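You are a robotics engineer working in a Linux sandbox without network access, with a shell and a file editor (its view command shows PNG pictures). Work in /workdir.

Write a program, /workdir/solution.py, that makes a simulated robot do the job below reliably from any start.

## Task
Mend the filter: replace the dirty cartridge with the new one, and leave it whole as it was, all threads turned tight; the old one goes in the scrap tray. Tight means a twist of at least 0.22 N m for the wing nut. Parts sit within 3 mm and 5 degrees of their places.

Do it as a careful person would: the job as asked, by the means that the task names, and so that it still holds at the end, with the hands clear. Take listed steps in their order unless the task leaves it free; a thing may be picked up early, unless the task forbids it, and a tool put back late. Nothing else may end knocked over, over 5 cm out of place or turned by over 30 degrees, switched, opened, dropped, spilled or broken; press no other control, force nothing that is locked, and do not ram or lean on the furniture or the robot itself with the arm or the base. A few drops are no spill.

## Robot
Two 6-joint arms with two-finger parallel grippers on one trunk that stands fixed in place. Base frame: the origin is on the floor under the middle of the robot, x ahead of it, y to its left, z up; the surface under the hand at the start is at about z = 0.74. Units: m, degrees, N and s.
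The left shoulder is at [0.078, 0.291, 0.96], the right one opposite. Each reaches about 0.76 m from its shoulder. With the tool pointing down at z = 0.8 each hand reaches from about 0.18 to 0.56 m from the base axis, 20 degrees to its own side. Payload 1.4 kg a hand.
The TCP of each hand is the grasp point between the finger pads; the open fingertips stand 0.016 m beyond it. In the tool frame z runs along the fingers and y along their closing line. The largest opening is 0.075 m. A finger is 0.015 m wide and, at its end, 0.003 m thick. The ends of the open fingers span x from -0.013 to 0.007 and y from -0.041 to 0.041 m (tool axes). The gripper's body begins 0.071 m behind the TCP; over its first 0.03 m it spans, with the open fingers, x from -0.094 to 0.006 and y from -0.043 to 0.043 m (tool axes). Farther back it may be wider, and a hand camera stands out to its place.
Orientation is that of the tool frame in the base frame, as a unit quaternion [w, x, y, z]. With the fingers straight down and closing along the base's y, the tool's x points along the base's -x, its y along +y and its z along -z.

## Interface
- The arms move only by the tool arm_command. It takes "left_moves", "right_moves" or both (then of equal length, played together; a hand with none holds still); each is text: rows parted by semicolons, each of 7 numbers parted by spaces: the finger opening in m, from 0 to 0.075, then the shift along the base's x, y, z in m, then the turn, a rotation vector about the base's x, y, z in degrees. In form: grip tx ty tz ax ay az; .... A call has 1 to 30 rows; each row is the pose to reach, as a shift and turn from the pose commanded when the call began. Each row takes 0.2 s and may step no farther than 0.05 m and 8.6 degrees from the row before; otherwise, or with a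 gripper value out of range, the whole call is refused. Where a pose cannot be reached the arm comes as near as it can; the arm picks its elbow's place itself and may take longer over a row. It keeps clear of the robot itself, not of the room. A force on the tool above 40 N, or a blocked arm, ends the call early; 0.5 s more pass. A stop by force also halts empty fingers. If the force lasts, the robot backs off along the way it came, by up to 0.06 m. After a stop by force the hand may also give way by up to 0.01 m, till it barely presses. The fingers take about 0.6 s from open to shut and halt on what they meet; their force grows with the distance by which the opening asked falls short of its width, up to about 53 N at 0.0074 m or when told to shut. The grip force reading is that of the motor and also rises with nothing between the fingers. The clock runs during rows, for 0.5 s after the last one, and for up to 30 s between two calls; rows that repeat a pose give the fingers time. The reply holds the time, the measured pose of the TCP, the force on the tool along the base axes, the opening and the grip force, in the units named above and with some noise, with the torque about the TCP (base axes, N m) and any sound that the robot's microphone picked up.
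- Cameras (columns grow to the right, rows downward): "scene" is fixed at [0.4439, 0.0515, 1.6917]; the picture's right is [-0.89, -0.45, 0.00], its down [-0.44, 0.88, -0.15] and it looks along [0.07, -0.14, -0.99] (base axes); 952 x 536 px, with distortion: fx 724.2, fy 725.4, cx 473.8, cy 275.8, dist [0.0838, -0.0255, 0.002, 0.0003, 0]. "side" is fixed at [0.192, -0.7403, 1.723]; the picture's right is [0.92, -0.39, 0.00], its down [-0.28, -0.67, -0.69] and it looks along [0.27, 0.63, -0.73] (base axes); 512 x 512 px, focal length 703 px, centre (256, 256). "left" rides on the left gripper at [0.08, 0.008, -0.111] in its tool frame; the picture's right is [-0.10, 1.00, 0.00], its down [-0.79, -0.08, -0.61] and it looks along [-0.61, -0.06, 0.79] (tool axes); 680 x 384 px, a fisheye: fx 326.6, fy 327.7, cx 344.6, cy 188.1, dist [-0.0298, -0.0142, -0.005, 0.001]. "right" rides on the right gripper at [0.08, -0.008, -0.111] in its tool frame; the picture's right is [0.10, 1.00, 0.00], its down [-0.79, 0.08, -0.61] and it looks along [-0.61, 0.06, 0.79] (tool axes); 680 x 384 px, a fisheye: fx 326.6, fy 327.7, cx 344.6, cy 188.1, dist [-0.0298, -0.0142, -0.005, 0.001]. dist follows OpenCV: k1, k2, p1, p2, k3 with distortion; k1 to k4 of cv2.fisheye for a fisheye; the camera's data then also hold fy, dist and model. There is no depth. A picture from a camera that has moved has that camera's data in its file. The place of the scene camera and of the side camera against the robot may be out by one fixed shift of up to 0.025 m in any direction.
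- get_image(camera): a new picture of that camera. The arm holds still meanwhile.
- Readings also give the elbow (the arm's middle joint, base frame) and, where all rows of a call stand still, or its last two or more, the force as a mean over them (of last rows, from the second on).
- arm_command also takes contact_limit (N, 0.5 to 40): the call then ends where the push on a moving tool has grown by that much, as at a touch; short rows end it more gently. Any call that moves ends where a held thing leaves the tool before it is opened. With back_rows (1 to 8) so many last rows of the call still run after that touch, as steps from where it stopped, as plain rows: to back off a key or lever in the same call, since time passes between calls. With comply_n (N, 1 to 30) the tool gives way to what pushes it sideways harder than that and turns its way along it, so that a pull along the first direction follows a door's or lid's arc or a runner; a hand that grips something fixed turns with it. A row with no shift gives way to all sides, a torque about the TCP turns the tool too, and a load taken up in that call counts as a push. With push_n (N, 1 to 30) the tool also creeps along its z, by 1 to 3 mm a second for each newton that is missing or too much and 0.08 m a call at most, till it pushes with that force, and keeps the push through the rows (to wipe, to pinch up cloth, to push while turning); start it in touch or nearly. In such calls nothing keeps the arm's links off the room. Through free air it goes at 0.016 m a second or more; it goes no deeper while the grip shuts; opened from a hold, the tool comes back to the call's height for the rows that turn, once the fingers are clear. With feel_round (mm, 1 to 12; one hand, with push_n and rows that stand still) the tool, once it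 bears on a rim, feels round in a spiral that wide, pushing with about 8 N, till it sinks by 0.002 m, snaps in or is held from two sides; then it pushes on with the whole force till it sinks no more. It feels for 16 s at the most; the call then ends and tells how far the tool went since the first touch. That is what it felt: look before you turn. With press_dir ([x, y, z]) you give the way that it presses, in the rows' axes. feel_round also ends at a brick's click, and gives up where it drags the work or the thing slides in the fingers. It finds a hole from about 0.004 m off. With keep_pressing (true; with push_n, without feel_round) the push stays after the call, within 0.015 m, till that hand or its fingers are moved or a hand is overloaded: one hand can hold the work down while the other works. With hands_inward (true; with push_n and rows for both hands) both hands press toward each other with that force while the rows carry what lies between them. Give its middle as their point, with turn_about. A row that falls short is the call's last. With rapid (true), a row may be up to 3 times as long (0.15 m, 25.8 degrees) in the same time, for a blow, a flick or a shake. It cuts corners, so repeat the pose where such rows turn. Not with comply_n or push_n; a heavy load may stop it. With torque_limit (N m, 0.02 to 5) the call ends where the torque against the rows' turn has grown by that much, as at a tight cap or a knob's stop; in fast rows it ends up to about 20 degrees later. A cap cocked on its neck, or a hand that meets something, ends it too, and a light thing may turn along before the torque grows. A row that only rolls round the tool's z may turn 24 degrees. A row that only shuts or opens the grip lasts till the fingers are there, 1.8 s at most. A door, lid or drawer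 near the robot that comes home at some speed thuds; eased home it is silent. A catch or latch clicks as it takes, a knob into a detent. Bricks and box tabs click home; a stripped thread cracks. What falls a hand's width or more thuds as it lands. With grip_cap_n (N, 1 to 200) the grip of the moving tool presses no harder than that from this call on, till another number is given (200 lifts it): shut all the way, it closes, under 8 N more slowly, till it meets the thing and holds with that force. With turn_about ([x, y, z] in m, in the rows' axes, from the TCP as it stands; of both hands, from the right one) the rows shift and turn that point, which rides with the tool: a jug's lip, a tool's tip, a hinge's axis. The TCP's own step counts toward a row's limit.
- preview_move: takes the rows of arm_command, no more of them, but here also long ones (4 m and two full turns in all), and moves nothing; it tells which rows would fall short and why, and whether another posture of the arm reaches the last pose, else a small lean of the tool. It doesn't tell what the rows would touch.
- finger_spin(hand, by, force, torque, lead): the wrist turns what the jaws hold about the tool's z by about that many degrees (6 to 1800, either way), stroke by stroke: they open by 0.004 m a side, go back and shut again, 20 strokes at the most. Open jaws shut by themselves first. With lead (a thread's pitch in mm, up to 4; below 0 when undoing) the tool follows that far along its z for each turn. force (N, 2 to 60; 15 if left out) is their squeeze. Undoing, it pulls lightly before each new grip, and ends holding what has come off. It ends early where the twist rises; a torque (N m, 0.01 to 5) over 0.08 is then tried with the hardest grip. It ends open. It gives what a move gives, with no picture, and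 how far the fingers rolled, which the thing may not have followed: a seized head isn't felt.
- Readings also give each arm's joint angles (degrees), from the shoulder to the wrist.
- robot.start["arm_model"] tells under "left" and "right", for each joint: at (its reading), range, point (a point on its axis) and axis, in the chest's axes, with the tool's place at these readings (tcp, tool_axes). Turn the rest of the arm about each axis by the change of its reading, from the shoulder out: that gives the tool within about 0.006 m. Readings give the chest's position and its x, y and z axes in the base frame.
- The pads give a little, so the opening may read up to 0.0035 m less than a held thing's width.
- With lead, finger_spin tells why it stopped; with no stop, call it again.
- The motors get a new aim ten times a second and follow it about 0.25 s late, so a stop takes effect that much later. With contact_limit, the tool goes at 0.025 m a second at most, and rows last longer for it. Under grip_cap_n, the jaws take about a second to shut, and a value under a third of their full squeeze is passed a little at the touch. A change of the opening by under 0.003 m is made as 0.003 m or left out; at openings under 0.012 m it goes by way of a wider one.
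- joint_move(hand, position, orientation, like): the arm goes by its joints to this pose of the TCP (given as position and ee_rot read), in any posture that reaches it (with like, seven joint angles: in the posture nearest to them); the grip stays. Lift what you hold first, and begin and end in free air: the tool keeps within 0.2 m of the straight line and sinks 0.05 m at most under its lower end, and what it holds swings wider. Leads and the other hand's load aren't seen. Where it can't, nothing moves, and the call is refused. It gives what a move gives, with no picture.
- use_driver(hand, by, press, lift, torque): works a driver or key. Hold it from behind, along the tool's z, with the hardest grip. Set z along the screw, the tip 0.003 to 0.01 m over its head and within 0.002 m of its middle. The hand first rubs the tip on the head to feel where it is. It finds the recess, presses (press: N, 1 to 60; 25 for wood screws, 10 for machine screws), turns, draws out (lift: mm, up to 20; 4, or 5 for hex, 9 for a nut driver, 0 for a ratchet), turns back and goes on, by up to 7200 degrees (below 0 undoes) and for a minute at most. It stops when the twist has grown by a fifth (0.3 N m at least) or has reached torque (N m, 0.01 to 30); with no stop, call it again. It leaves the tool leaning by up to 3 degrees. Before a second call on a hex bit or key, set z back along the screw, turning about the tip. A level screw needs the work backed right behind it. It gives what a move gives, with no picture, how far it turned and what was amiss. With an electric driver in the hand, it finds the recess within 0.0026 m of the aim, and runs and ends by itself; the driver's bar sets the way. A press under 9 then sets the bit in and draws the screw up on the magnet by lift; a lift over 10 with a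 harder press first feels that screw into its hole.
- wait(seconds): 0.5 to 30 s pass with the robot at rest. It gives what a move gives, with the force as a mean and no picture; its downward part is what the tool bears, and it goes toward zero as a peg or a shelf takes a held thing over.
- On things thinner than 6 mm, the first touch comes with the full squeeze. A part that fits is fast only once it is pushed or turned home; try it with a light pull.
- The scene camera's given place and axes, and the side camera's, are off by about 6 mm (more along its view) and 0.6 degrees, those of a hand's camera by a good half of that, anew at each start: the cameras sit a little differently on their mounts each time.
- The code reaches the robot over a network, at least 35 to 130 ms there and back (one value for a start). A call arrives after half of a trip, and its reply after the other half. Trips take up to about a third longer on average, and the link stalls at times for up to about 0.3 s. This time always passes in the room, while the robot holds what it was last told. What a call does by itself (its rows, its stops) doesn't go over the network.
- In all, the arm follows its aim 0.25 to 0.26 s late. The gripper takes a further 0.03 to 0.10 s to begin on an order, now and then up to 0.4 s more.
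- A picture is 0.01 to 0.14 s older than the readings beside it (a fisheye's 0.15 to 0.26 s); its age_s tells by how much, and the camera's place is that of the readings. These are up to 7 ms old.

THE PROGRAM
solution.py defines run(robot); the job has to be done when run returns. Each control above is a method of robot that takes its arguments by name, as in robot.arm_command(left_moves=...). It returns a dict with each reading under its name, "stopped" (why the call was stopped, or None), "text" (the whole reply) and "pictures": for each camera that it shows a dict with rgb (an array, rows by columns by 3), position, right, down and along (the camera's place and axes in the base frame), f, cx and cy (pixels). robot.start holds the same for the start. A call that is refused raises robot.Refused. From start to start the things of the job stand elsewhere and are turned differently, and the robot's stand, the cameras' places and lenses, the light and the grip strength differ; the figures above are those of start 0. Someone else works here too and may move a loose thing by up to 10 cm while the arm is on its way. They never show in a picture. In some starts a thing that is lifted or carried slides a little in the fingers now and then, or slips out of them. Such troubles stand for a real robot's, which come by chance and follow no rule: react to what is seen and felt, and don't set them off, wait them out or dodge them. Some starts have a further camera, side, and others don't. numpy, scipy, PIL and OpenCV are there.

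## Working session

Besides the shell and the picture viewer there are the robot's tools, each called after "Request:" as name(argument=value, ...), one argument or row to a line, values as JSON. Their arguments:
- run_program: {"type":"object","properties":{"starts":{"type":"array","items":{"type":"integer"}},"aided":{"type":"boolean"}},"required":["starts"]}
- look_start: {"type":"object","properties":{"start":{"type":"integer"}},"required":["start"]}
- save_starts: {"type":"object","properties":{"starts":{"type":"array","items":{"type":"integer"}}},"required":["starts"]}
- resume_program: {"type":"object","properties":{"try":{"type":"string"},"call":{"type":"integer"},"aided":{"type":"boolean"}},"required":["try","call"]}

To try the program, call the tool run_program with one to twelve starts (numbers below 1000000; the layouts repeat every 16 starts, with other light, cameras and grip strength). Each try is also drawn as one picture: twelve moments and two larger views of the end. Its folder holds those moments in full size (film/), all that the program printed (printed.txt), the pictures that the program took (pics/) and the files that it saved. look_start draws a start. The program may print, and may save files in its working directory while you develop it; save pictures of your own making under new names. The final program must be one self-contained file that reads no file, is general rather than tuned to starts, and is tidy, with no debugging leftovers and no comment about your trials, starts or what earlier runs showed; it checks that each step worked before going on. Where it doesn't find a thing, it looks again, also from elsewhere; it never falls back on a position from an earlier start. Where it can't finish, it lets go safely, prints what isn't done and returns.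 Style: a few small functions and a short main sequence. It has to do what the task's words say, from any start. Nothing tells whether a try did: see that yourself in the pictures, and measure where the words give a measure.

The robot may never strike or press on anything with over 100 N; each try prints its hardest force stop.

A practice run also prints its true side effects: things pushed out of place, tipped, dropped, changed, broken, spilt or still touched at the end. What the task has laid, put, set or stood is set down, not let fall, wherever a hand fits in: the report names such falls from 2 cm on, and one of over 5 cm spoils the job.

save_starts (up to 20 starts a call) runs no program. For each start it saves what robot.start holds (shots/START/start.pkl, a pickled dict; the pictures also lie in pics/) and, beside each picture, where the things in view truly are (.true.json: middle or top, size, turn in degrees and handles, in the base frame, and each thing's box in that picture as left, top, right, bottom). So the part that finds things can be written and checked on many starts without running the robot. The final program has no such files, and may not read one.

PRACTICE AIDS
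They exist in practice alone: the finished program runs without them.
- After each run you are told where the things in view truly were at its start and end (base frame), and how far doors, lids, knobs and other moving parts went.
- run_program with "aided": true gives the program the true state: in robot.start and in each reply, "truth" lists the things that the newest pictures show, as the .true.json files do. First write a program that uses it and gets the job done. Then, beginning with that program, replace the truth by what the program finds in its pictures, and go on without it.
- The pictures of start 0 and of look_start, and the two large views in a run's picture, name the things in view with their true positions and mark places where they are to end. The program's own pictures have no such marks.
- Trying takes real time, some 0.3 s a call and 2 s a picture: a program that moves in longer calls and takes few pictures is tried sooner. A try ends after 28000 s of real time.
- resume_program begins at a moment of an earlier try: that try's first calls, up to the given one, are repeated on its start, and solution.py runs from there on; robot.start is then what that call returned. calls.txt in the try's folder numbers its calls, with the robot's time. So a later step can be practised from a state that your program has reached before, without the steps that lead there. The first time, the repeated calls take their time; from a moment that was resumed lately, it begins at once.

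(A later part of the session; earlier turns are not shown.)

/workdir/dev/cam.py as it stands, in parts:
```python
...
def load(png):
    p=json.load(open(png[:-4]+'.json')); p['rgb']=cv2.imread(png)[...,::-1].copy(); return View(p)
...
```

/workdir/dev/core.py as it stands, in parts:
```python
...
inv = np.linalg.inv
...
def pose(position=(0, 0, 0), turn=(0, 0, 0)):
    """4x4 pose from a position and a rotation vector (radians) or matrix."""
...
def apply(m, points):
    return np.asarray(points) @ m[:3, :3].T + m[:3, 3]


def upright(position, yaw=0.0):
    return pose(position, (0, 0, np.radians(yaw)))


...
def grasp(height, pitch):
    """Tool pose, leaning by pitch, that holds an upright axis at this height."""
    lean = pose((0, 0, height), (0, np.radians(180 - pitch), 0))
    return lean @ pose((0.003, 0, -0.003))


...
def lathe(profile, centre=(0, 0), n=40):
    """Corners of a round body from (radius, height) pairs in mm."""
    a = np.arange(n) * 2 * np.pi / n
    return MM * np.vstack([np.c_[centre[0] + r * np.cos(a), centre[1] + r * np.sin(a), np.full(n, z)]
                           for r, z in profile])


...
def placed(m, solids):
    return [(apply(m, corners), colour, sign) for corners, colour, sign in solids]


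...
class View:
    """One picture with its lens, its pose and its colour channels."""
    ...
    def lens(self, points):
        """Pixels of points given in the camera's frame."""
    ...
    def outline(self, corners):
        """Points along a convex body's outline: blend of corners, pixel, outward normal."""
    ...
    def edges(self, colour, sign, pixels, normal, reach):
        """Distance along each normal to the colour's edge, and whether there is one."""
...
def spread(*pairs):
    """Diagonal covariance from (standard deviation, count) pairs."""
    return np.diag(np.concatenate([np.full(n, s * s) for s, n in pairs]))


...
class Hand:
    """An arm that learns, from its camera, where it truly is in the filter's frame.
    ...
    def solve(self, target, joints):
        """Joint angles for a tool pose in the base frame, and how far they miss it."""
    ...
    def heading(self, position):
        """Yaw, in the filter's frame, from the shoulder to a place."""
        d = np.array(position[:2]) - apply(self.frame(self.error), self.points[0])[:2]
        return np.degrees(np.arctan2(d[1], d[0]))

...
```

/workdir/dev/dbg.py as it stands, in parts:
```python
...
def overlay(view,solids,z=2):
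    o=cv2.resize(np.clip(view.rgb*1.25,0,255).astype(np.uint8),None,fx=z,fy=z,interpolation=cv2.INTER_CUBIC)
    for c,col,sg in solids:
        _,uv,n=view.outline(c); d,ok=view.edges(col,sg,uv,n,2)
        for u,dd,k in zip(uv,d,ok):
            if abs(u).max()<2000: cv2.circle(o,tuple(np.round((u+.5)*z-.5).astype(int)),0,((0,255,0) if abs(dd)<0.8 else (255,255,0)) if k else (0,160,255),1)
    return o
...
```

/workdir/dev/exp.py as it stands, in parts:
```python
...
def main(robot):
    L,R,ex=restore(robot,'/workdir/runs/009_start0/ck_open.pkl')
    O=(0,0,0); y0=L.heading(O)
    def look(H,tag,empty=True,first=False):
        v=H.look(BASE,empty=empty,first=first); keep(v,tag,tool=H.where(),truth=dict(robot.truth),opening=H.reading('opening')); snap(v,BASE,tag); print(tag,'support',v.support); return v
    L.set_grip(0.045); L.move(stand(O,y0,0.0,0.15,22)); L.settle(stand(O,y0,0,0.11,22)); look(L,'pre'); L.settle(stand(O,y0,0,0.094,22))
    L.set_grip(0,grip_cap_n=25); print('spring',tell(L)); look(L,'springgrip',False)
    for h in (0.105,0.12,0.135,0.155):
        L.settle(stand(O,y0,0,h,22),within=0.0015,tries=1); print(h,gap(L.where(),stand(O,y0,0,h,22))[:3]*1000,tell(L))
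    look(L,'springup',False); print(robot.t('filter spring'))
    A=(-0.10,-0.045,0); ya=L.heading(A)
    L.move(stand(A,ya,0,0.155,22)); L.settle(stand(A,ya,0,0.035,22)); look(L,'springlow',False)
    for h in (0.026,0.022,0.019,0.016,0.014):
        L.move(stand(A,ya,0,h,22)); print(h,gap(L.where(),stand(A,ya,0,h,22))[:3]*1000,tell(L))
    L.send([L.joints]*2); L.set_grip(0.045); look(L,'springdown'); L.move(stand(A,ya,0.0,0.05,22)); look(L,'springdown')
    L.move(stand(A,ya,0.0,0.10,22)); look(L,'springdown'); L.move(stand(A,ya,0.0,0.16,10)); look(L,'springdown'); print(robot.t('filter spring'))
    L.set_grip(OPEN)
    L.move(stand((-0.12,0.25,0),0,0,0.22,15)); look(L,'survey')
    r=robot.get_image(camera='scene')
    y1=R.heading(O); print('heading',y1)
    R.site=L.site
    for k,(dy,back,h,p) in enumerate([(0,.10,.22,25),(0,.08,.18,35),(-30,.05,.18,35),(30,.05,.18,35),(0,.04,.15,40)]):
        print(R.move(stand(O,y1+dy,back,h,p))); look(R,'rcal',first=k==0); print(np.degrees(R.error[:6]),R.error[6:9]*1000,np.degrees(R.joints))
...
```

View /tmp/m.jpg

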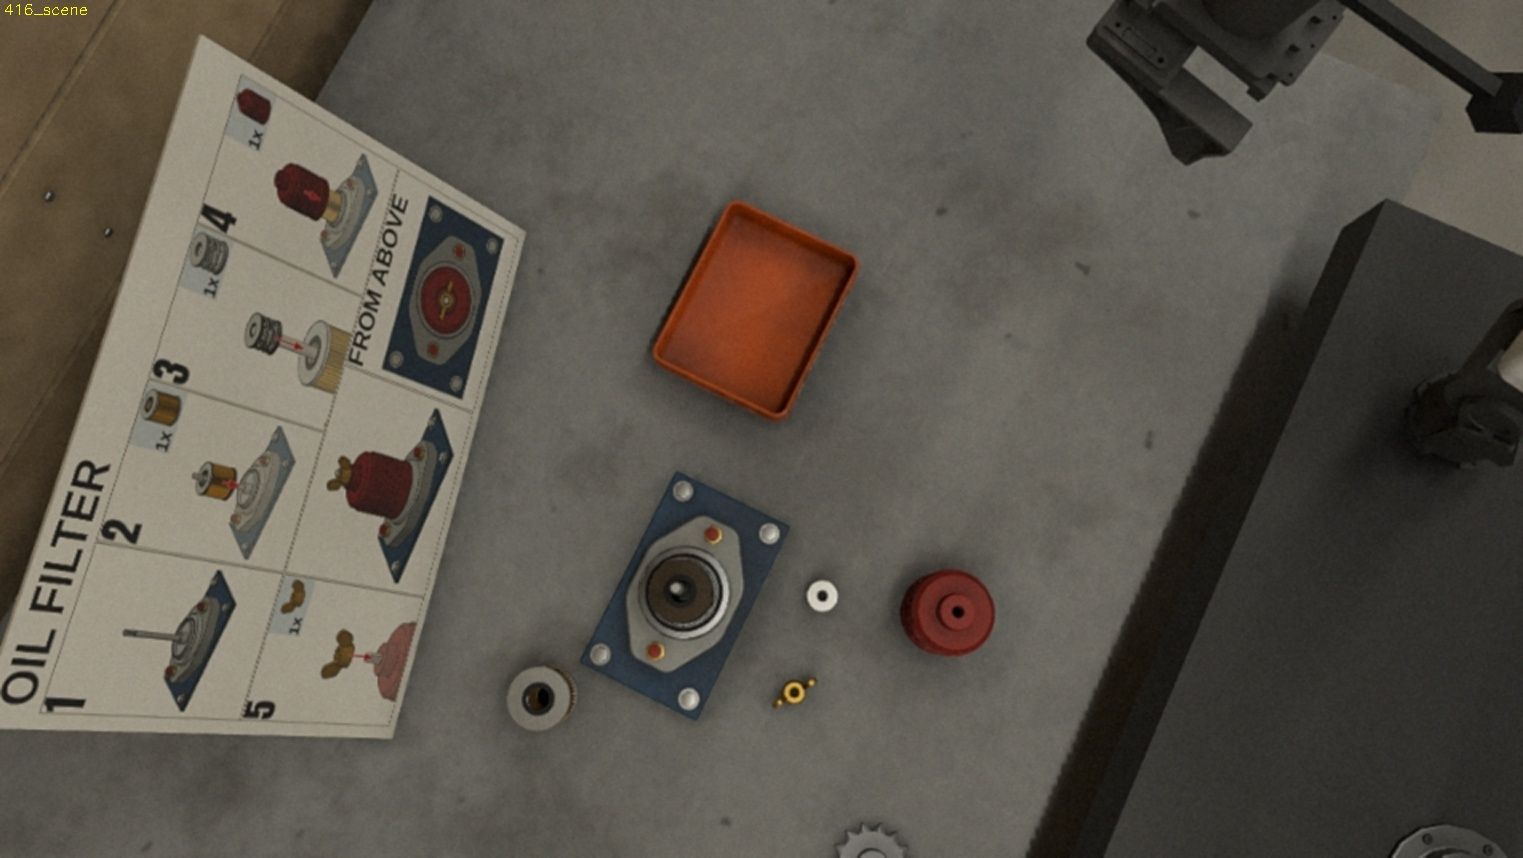

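```bash
cd /workdir/dev; cat > off.py <<'E'
# offline helpers
import pickle,sys,glob,os
exec(open('/workdir/dev/core.py').read()); exec(open('/workdir/dev/dbg.py').read())
class Fake:
    def __init__(s,k=0): s.start=pickle.load(open(f'/workdir/shots/{k}/start.pkl','rb'))
def stand(p,yaw,back,h,pitch): return upright(p,yaw)@pose((-back,0,0))@grasp(h,pitch)
E
cat > /tmp/r.py <<'E'
exec(open('/workdir/dev/off.py').read())
for side in ('left','right'):
    H=Hand(Fake(),side); H.site=upright((0.5,0.05,0.74))
    print(side,np.degrees(H.range).T)
    for name,p,hs in [('tray',(0.05,-0.23,0),(0.03,0.12,0.175)),('stud',(0,0,0),(0.06,0.175,0.2)),('new',(0.064,0.118,0),(0.03,0.17)),('newfar',(0.13,0.2,0),(0.03,0.17)),('near',(-0.19,-0.08,0),(0.05,0.2)),('near2',(-0.2,0.2,0),(0.02,0.2))]:
        for h in hs:
            out=[]
            for pitch in (10,22,30,40,50,60,75):
                t=H.site@stand(p,H.heading(p),0,h,pitch)
                q,m=H.solve(t,H.zero); q,m=H.solve(t,q)
                out.append(f"{pitch}:{np.degrees(q[2]):4.0f},{np.degrees(q[3]):4.0f}{'!' if m>0.002 else ' '}")
            print(f'{name:7}',h,' '.join(out))
E
python3 /tmp/r.py
```

```text
left [[-148.  -88.    2.  -88.    2. -118.]
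 [ 173.  118.  175.   88.  178.  118.]]
tray    0.03 10:  26,  35! 22:  19,  77! 30:  27,  62! 40:  12,  46! 50:  37,  14  60:  59, -11  75:  72, -40 
tray    0.12 10:  28,  41! 22:  29,  36! 30:  -2,  66! 40:  24,  30! 50:  26,  30  60:  57,   1  75:  76, -30 
tray    0.175 10:  28,  44! 22:  30,  39! 30:  -3,  70! 40:  17,  41! 50:  14,  39! 60:  51,  10  75:  75, -22 
stud    0.06 10:  49,  58  22:  77,  33  30:  90,  17  40: 104,  -2  50: 115, -21  60: 124, -41  75: 131, -72 
stud    0.175 10:  24,  77! 22:  60,  55  30:  76,  39  40:  93,  21  50: 107,   2  60: 118, -17  75: 131, -47 
stud    0.2 10:  26,  76! 22:  53,  61  30:  71,  45  40:  89,  26  50: 103,   7  60: 115, -11  75: 130, -41 
new     0.03 10:  40,  59  22:  72,  31  30:  86,  15  40: 100,  -5  50: 111, -24  60: 119, -44  75: 125, -74 
new     0.17 10:  24,  74! 22:  53,  57  30:  71,  40  40:  89,  21  50: 103,   2  60: 115, -17  75: 128, -47 
newfar  0.03 10:   9,  94! 22:  41,  46  30:  64,  26  40:  82,   4  50:  95, -16  60: 104, -36  75: 112, -64 
newfar  0.17 10:  19,  70! 22:  17,  64! 30:  43,  53  40:  69,  29  50:  87,   8  60: 100, -12  75: 114, -41 
near    0.05 10:  92,  37  22: 109,  17  30: 119,   3  40: 130, -15  50: 140, -35  60: 147, -57  75: 152, -93 
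near    0.2 10:  71,  67  22:  90,  48  30: 101,  36  40: 114,  20  50: 126,   4  60: 137, -14  75: 151, -45 
near2   0.02 10: 141,  12  22: 154,  -6  30: 162, -20  40: 171, -42  50: 179, -77  60: 181, -94! 75: 181,   8!
near2   0.2 10: 118,  58  22: 128,  47  30: 135,  40  40: 144,  31  50: 153,  22  60: 162,  13  75: 176,   2 
right [[-148.  -88.    2.  -88.    2. -118.]
 [ 173.  118.  175.   88.  178.  118.]]
tray    0.03 10:  53,  53  22:  79,  27  30:  92,  12  40: 105,  -7  50: 116, -27  60: 124, -47  75: 130, -77 
tray    0.12 10:  38,  71  22:  71,  43  30:  85,  28  40: 100,   9  50: 113, -10  60: 123, -29  75: 133, -60 
tray    0.175 10:  22,  83! 22:  61,  55  30:  77,  39  40:  93,  20  50: 107,   2  60: 119, -17  75: 132, -47 
stud    0.06 10:  20,  77! 22:  46,  47  30:  67,  28  40:  85,   7  50:  98, -13  60: 108, -33  75: 116, -62 
stud    0.175 10:  10,  94! 22:   1,  88! 30:  49,  51  40:  73,  28  50:  89,   8  60: 102, -12  75: 116, -41 
stud    0.2 10:  10,  94! 22:  10,  93! 30:  40,  58  40:  68,  33  50:  86,  13  60: 100,  -7  75: 115, -36 
new     0.03 10:  10,  94! 22:  10,  87! 30:  17,  65! 40:  24,  40! 50:  35,  15  60:  58, -10  75:  72, -40 
new     0.17 10:  10,  94! 22:  10,  94! 30:  10,  94! 40:  10,  77! 50:   9,  45! 60:  51,  10  75:  74, -23 
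newfar  0.03 10:  10,  94! 22:  10,  89! 30:  10,  87! 40:  10,  69! 50:  19,  53! 60:  31,  18! 75:  14,  -6!
newfar  0.17 10:  10,  94! 22:  10,  94! 30:  10,  94! 40:  10,  89! 50:  10,  82! 60:  10,  53! 75:  28,   9!
near    0.05 10: 107,  31  22: 122,  12  30: 131,  -1  40: 142, -20  50: 151, -40  60: 158, -65  75: 164, -94!
near    0.2 10:  87,  62  22: 103,  45  30: 112,  34  40: 124,  20  50: 135,   5  60: 146, -12  75: 160, -43 
near2   0.02 10:  -1,  94! 22:  13,  60! 30:  47,  33  40:  70,   9  50:  85, -12  60:  95, -32  75: 103, -60 
near2   0.2 10:  10,  94! 22:  10,  94! 30:  10,  84! 40:  47,  42  50:  71,  18  60:  87,  -2  75: 104, -32 
```

```bash
cd /workdir/runs/010_start0; cat > /tmp/z.py <<'E'
exec(open('/workdir/dev/off.py').read())
log=pickle.load(open('log.pkl','rb'))
ims=[]
for i,e in enumerate(log):
    if e['tag'] not in('pre','springgrip','springup','springlow','springdown','bare','intray','survey'): continue
    v=View(e['pic']); v.pose=e['pose']
    c=np.array(e['truth']['filter spring']['centre'])-[0.5,0.05,0.74]
    u=v.lens(apply(inv(v.pose),c))
    im=cv2.getRectSubPix(np.clip(v.rgb*1.3,0,255).astype(np.uint8),(100,100),tuple(map(float,u)))
    im=cv2.resize(im,None,fx=4,fy=4,interpolation=cv2.INTER_CUBIC)
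    for z,r in((9,12),(-9,12),(9,4.7)):
        p=(v.lens(apply(inv(v.pose),c+lathe([(r,z)],n=24)))-u+49.5+.5)*4-.5
        for q in p: cv2.circle(im,tuple(np.round(q).astype(int)),1,(255,0,0),-1)
    cv2.putText(im,e['tag'],(3,14),0,.6,(255,255,0),1); ims.append(im)
while len(ims)%4: ims.append(ims[0]*0)
cv2.imwrite('/tmp/m.jpg',np.vstack([np.hstack(ims[k:k+4]) for k in range(0,len(ims),4)])[...,::-1],[1,92])
E
python3 /tmp/z.py
```

```text
(no output)
```

View /tmp/m.jpg

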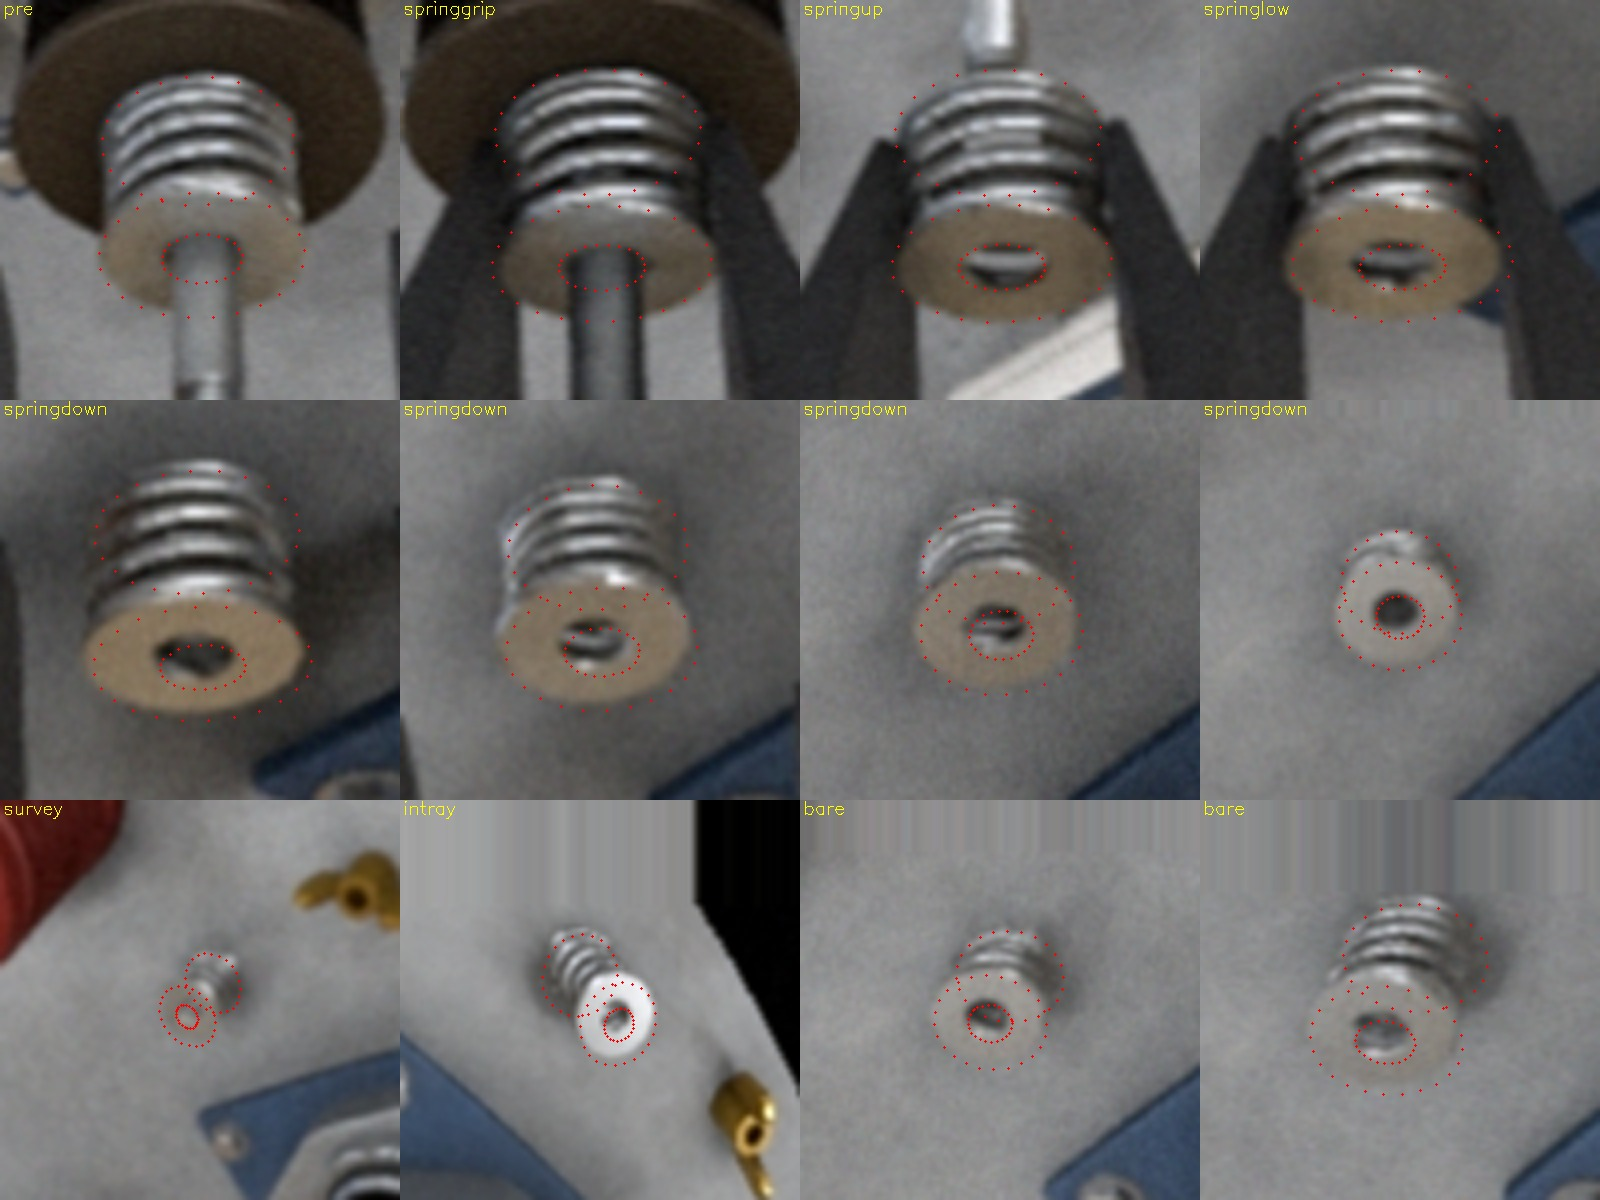

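```bash
cd /workdir/runs/010_start0; cat > /tmp/z.py <<'E'
exec(open('/workdir/dev/off.py').read())
log=pickle.load(open('log.pkl','rb'))+pickle.load(open('../009_start0/log.pkl','rb'))
ims=[]
c=np.array([0.062,0.118,0])
for i in (0,1,19,20,22,24,25,26):
    e=log[i]
    v=View(e['pic']); v.pose=e['pose']
    u=v.lens(apply(inv(v.pose),c+[0,0,.022]))
    im=cv2.getRectSubPix(np.clip(v.rgb*1.3,0,255).astype(np.uint8),(120,120),tuple(map(float,u)))
    im=cv2.resize(im,None,fx=4,fy=4,interpolation=cv2.INTER_CUBIC)
    for z,r in((44,23.5),(0,23.5),(44,12)):
        p=(v.lens(apply(inv(v.pose),c+lathe([(r,z)],n=24)))-u+59.5+.5)*4-.5
        for q in p: cv2.circle(im,tuple(np.round(q).astype(int)),1,(255,0,0),-1)
    cv2.putText(im,e['tag'],(3,14),0,.6,(255,255,0),1); ims.append(im)
while len(ims)%4: ims.append(ims[0]*0)
cv2.imwrite('/tmp/m.jpg',np.vstack([np.hstack(ims[k:k+4]) for k in range(0,len(ims),4)])[...,::-1],[1,92])
ims=[]
for i in (19,20):
    e=log[i]
    v=View(e['pic']); v.pose=e['pose']
    u=v.lens(apply(inv(v.pose),[0,0,.07]))
    im=cv2.getRectSubPix(np.clip(v.rgb*1.3,0,255).astype(np.uint8),(160,240),tuple(map(float,u)))
    im=cv2.resize(im,None,fx=5,fy=5,interpolation=cv2.INTER_CUBIC)
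    for z,r in((126,4),(30,23.5),(35,25),(30,32),(33,7)):
        p=(v.lens(apply(inv(v.pose),lathe([(r,z)],n=24)))-u+[79.5,119.5]+.5)*5-.5
        for q in p: cv2.circle(im,tuple(np.round(q).astype(int)),1,(255,0,0),-1)
    ims.append(im)
cv2.imwrite('/tmp/m2.jpg',np.hstack(ims)[...,::-1],[1,92])
E
python3 /tmp/z.py
```

```text
(no output)
```

View /tmp/m.jpg

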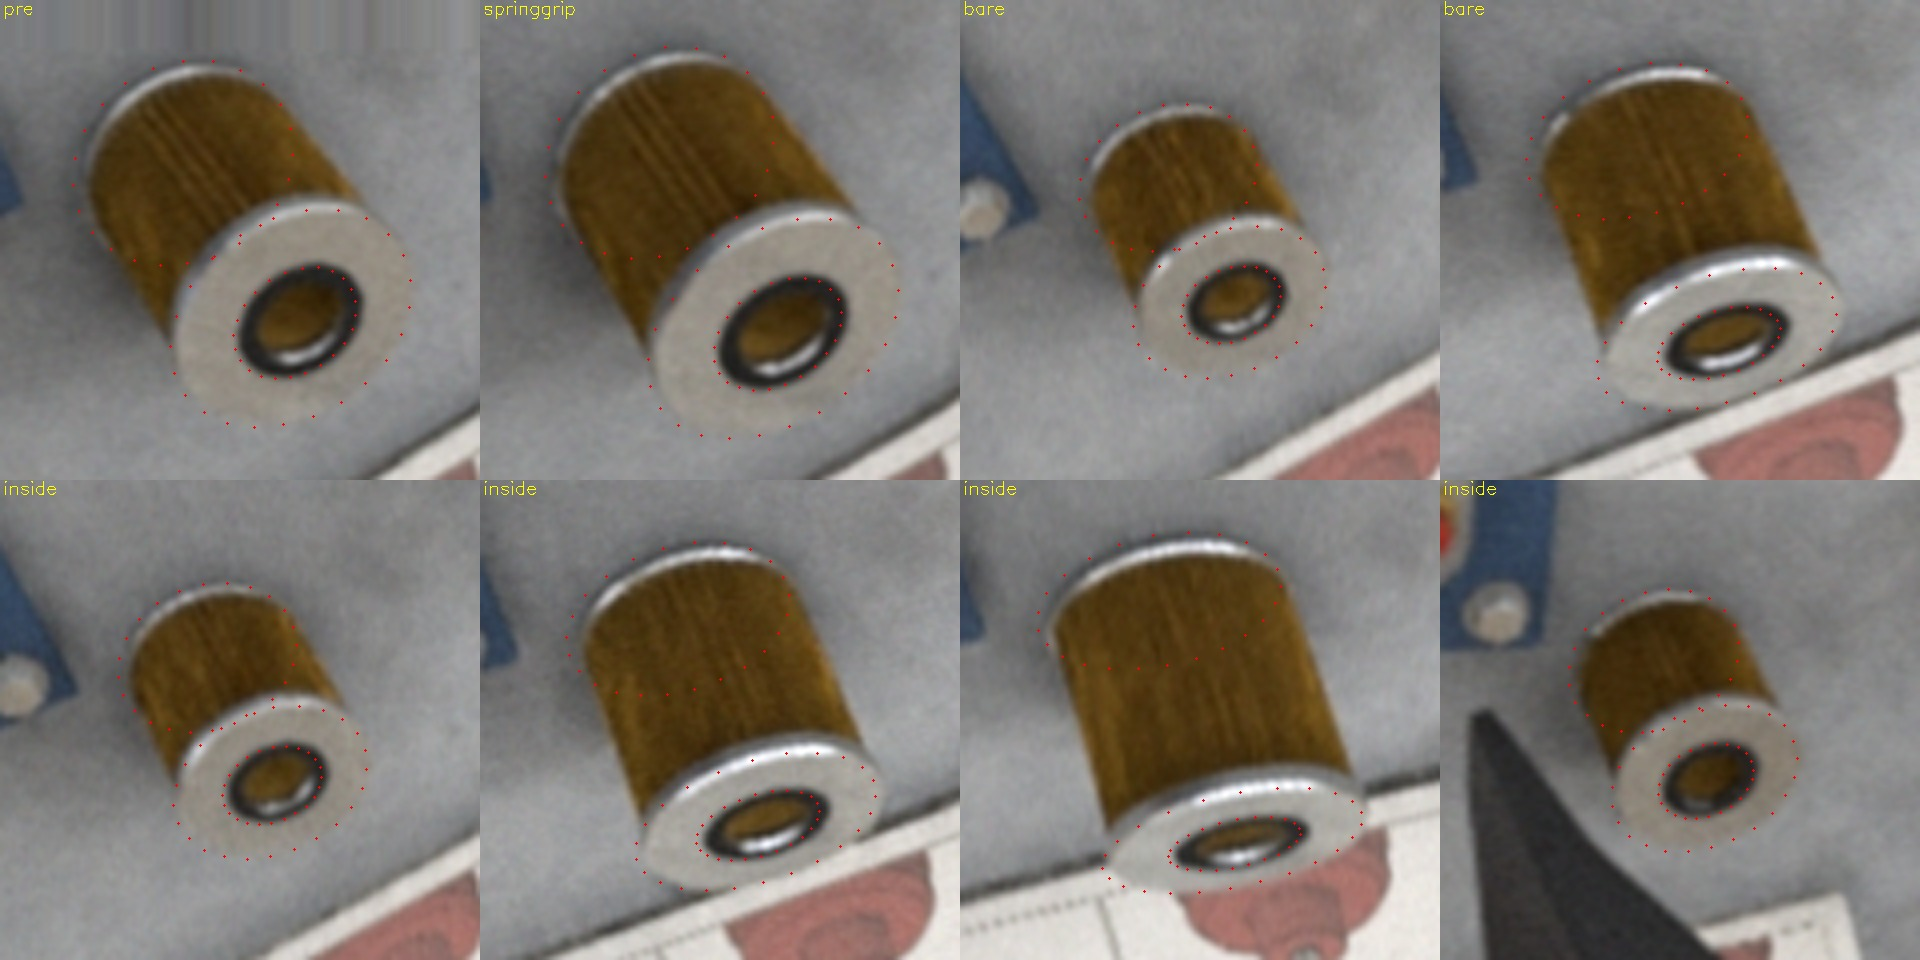

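View /tmp/m2.jpg

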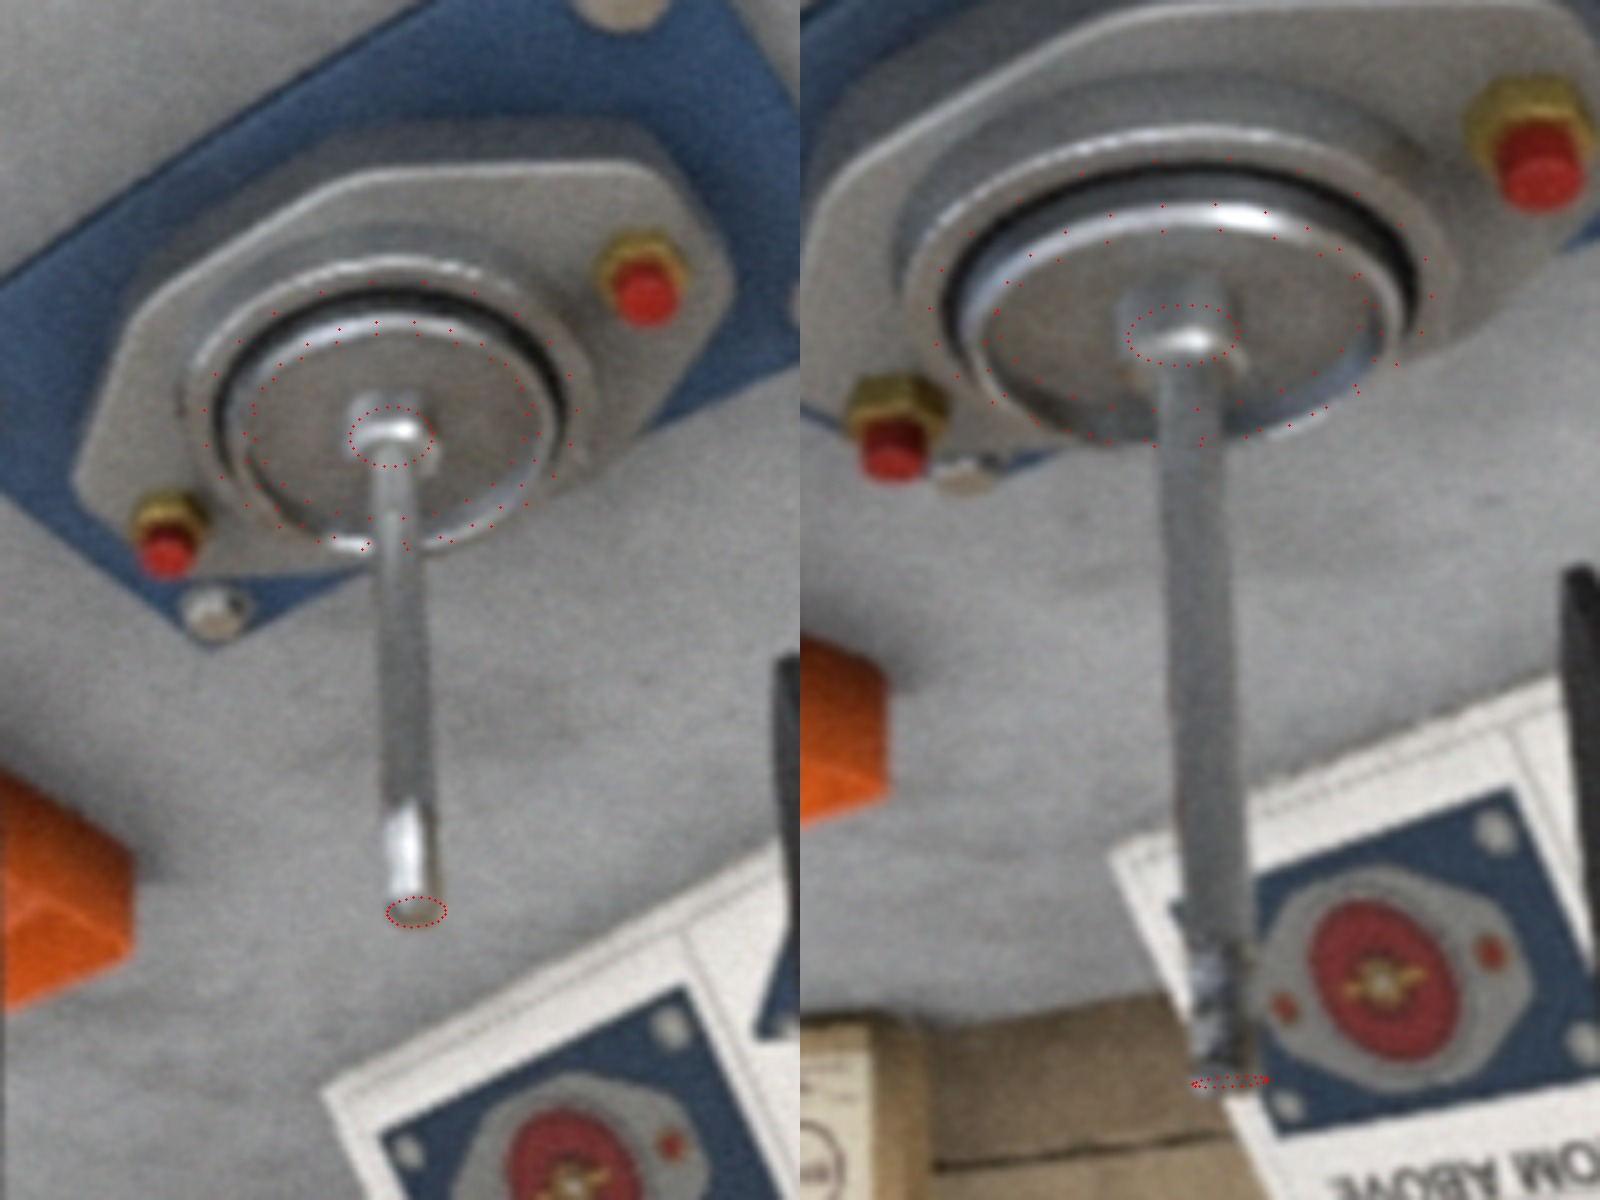

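```bash
cd /workdir/dev; cat >> off.py <<'E'
def multifit(views,model,cov,reaches=(6,4,3,2,2,2)):
    x=np.zeros(len(cov)); prior=inv(cov)
    for reach in reaches:
        S,M=[],[]
        for k,view in enumerate(views):
            varied=[model(k,x+1e-5*e) for e in np.eye(len(x))]
            for i,(corners,colour,sign) in enumerate(model(k,x)):
                blend,pixels,normal=view.outline(corners)
                miss,found=view.edges(colour,sign,pixels,normal,reach)
                S.append((np.array([np.sum((blend(v[i][0])-pixels)*normal,1) for v in varied]).T/1e-5)[found]); M.append(miss[found])
        slope,miss=np.vstack(S),np.concatenate(M); w=np.ones(len(miss))
        for _ in range(8):
            info=prior+slope.T@(slope*w[:,None])/2
            step=np.linalg.solve(info,slope.T@(w*miss)/2-prior@x)
            w=1/(1+((miss-slope@step)/max(1,reach/2))**2)**2
        x=x+step
    return x,np.sqrt(np.diag(inv(info))),np.sqrt(np.sum(w*miss**2)/w.sum()),w.sum()
def views_of(*runs):
    out=[]
    for r in runs:
        for e in pickle.load(open(glob.glob(f'/workdir/runs/{r}*')[0]+'/log.pkl','rb')):
            v=View(e['pic']); v.pose=e['pose']; v.e=e; out.append(v)
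    return out
E
cat > /tmp/z.py <<'E'
exec(open('/workdir/dev/off.py').read())
vs=views_of('010','009'); vs=[vs[i] for i in (0,1,19,20,21,22,23,24,25,26)]
def shape(p): return [(lathe([(22.5+p[0],2.5+p[1]),(22.5+p[0],41.5)]),'yellow',1),(lathe([(23.5,41+p[2]),(23.5,44)]),'yellow',-1),(lathe([(12.5+p[3],44+p[4]),(12.5+p[3],44.1+p[4])]),'grey',-1)]
def model(k,x): return placed(inv(vs[k].pose)@pose((0.062+x[5+2*k],0.118+x[6+2*k],0)),shape(x[:5]*1000))
x,s,r,n=multifit(vs,model,spread((0.002,5+2*len(vs))))
print(x*1000,s*1000,r,n)
ims=[]
for k,v in enumerate(vs):
    o=overlay(v,model(k,x),4); u=v.lens(apply(inv(v.pose),[.062,.118,.022]))*4
    ims.append(cv2.getRectSubPix(o,(400,400),tuple(map(float,u))))
cv2.imwrite('/tmp/m.jpg',np.vstack([np.hstack(ims[:5]),np.hstack(ims[5:])])[...,::-1],[1,92])
E
python3 /tmp/z.py
```

```text
[-0.04  1.59 -0.74 -0.22  0.25 -0.12  0.99 -0.18  1.04 -0.26  1.47 -0.89  1.59 -1.14  1.   -0.41  1.53 -0.37  1.49 -0.1   1.68 -0.39  1.29 -0.89  0.89] [0.09 0.42 0.36 0.09 0.3  0.38 0.17 0.41 0.18 0.44 0.21 0.61 0.17 0.76 0.38 0.44 0.21 0.47 0.18 0.65 0.18 0.86 0.18 0.4  0.29] 0.27455532888356665 1052.3336235253687
```

View /tmp/m.jpg

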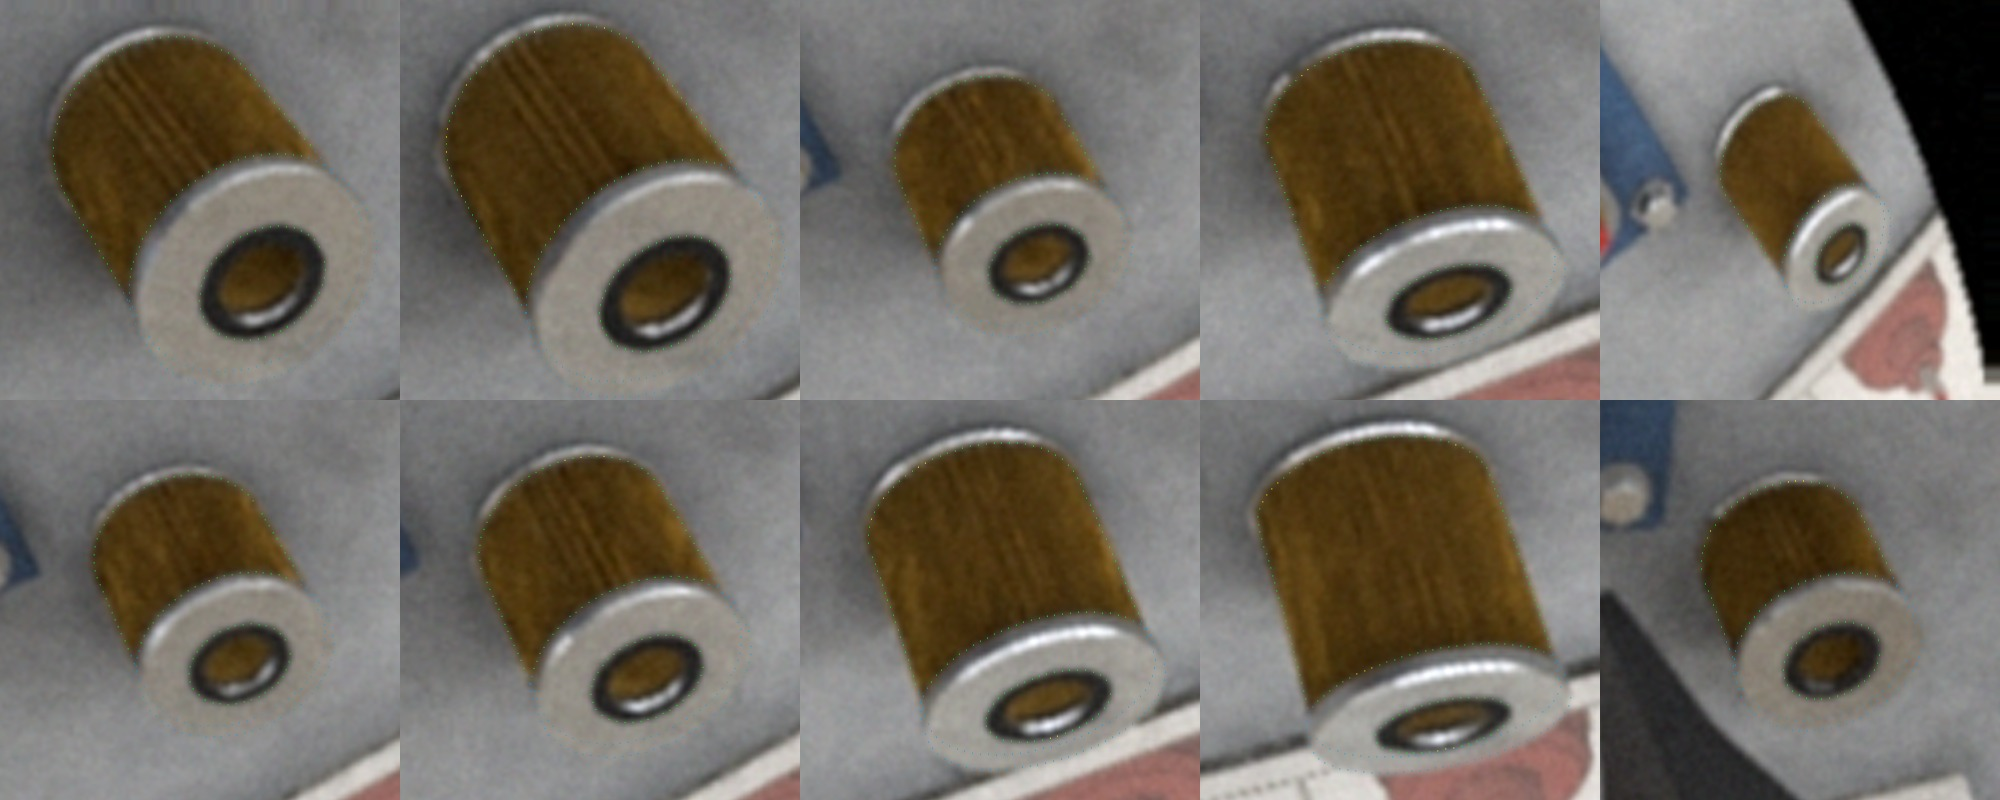

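```bash
cd /workdir/dev; cat > /tmp/z.py <<'E'
exec(open('/workdir/dev/off.py').read())
vs=views_of('010'); vs=[vs[i] for i in (5,6,7,8,18,19)]
for k in (1,4,7,9,12,14):
    vs.append(View(Fake(k).start['pictures']['left']))
ims=[]
for v in vs:
    g=lambda a,s: cv2.GaussianBlur(a,(0,0),s)
    band=(g(v.rgb,0.8)-g(v.rgb,2.0))
    en=np.sqrt(g((band**2).sum(2),2.0))/g(v.total,4)
    lit=v.total>150
    med=np.median(en[lit]); print(med,np.percentile(en[lit],25))
    th=max(3*np.percentile(en[lit],25),0.008)
    m=ndimage.binary_fill_holes(en>th)
    o=np.clip(v.rgb*1.3,0,255).astype(np.uint8).copy()
    cs,_=cv2.findContours((en>th).astype(np.uint8),cv2.RETR_LIST,cv2.CHAIN_APPROX_NONE); cv2.drawContours(o,cs,-1,(0,255,0),1)
    ims.append(o)
cv2.imwrite('/tmp/m.jpg',np.vstack([np.hstack(ims[k:k+3]) for k in range(0,len(ims),3)])[...,::-1],[1,92])
E
python3 /tmp/z.py
```

```text
0.011866372 0.0054656304
0.011361939 0.005378376
0.008711844 0.0048120497
0.006401473 0.004740443
0.007305416 0.0040685376
0.008828175 0.0050393874
0.005502592 0.0040756697
0.0043348977 0.0027455885
0.0055976063 0.0039823996
0.004216792 0.0026157773
0.0061050877 0.004588444
0.0038059284 0.0024712286
```

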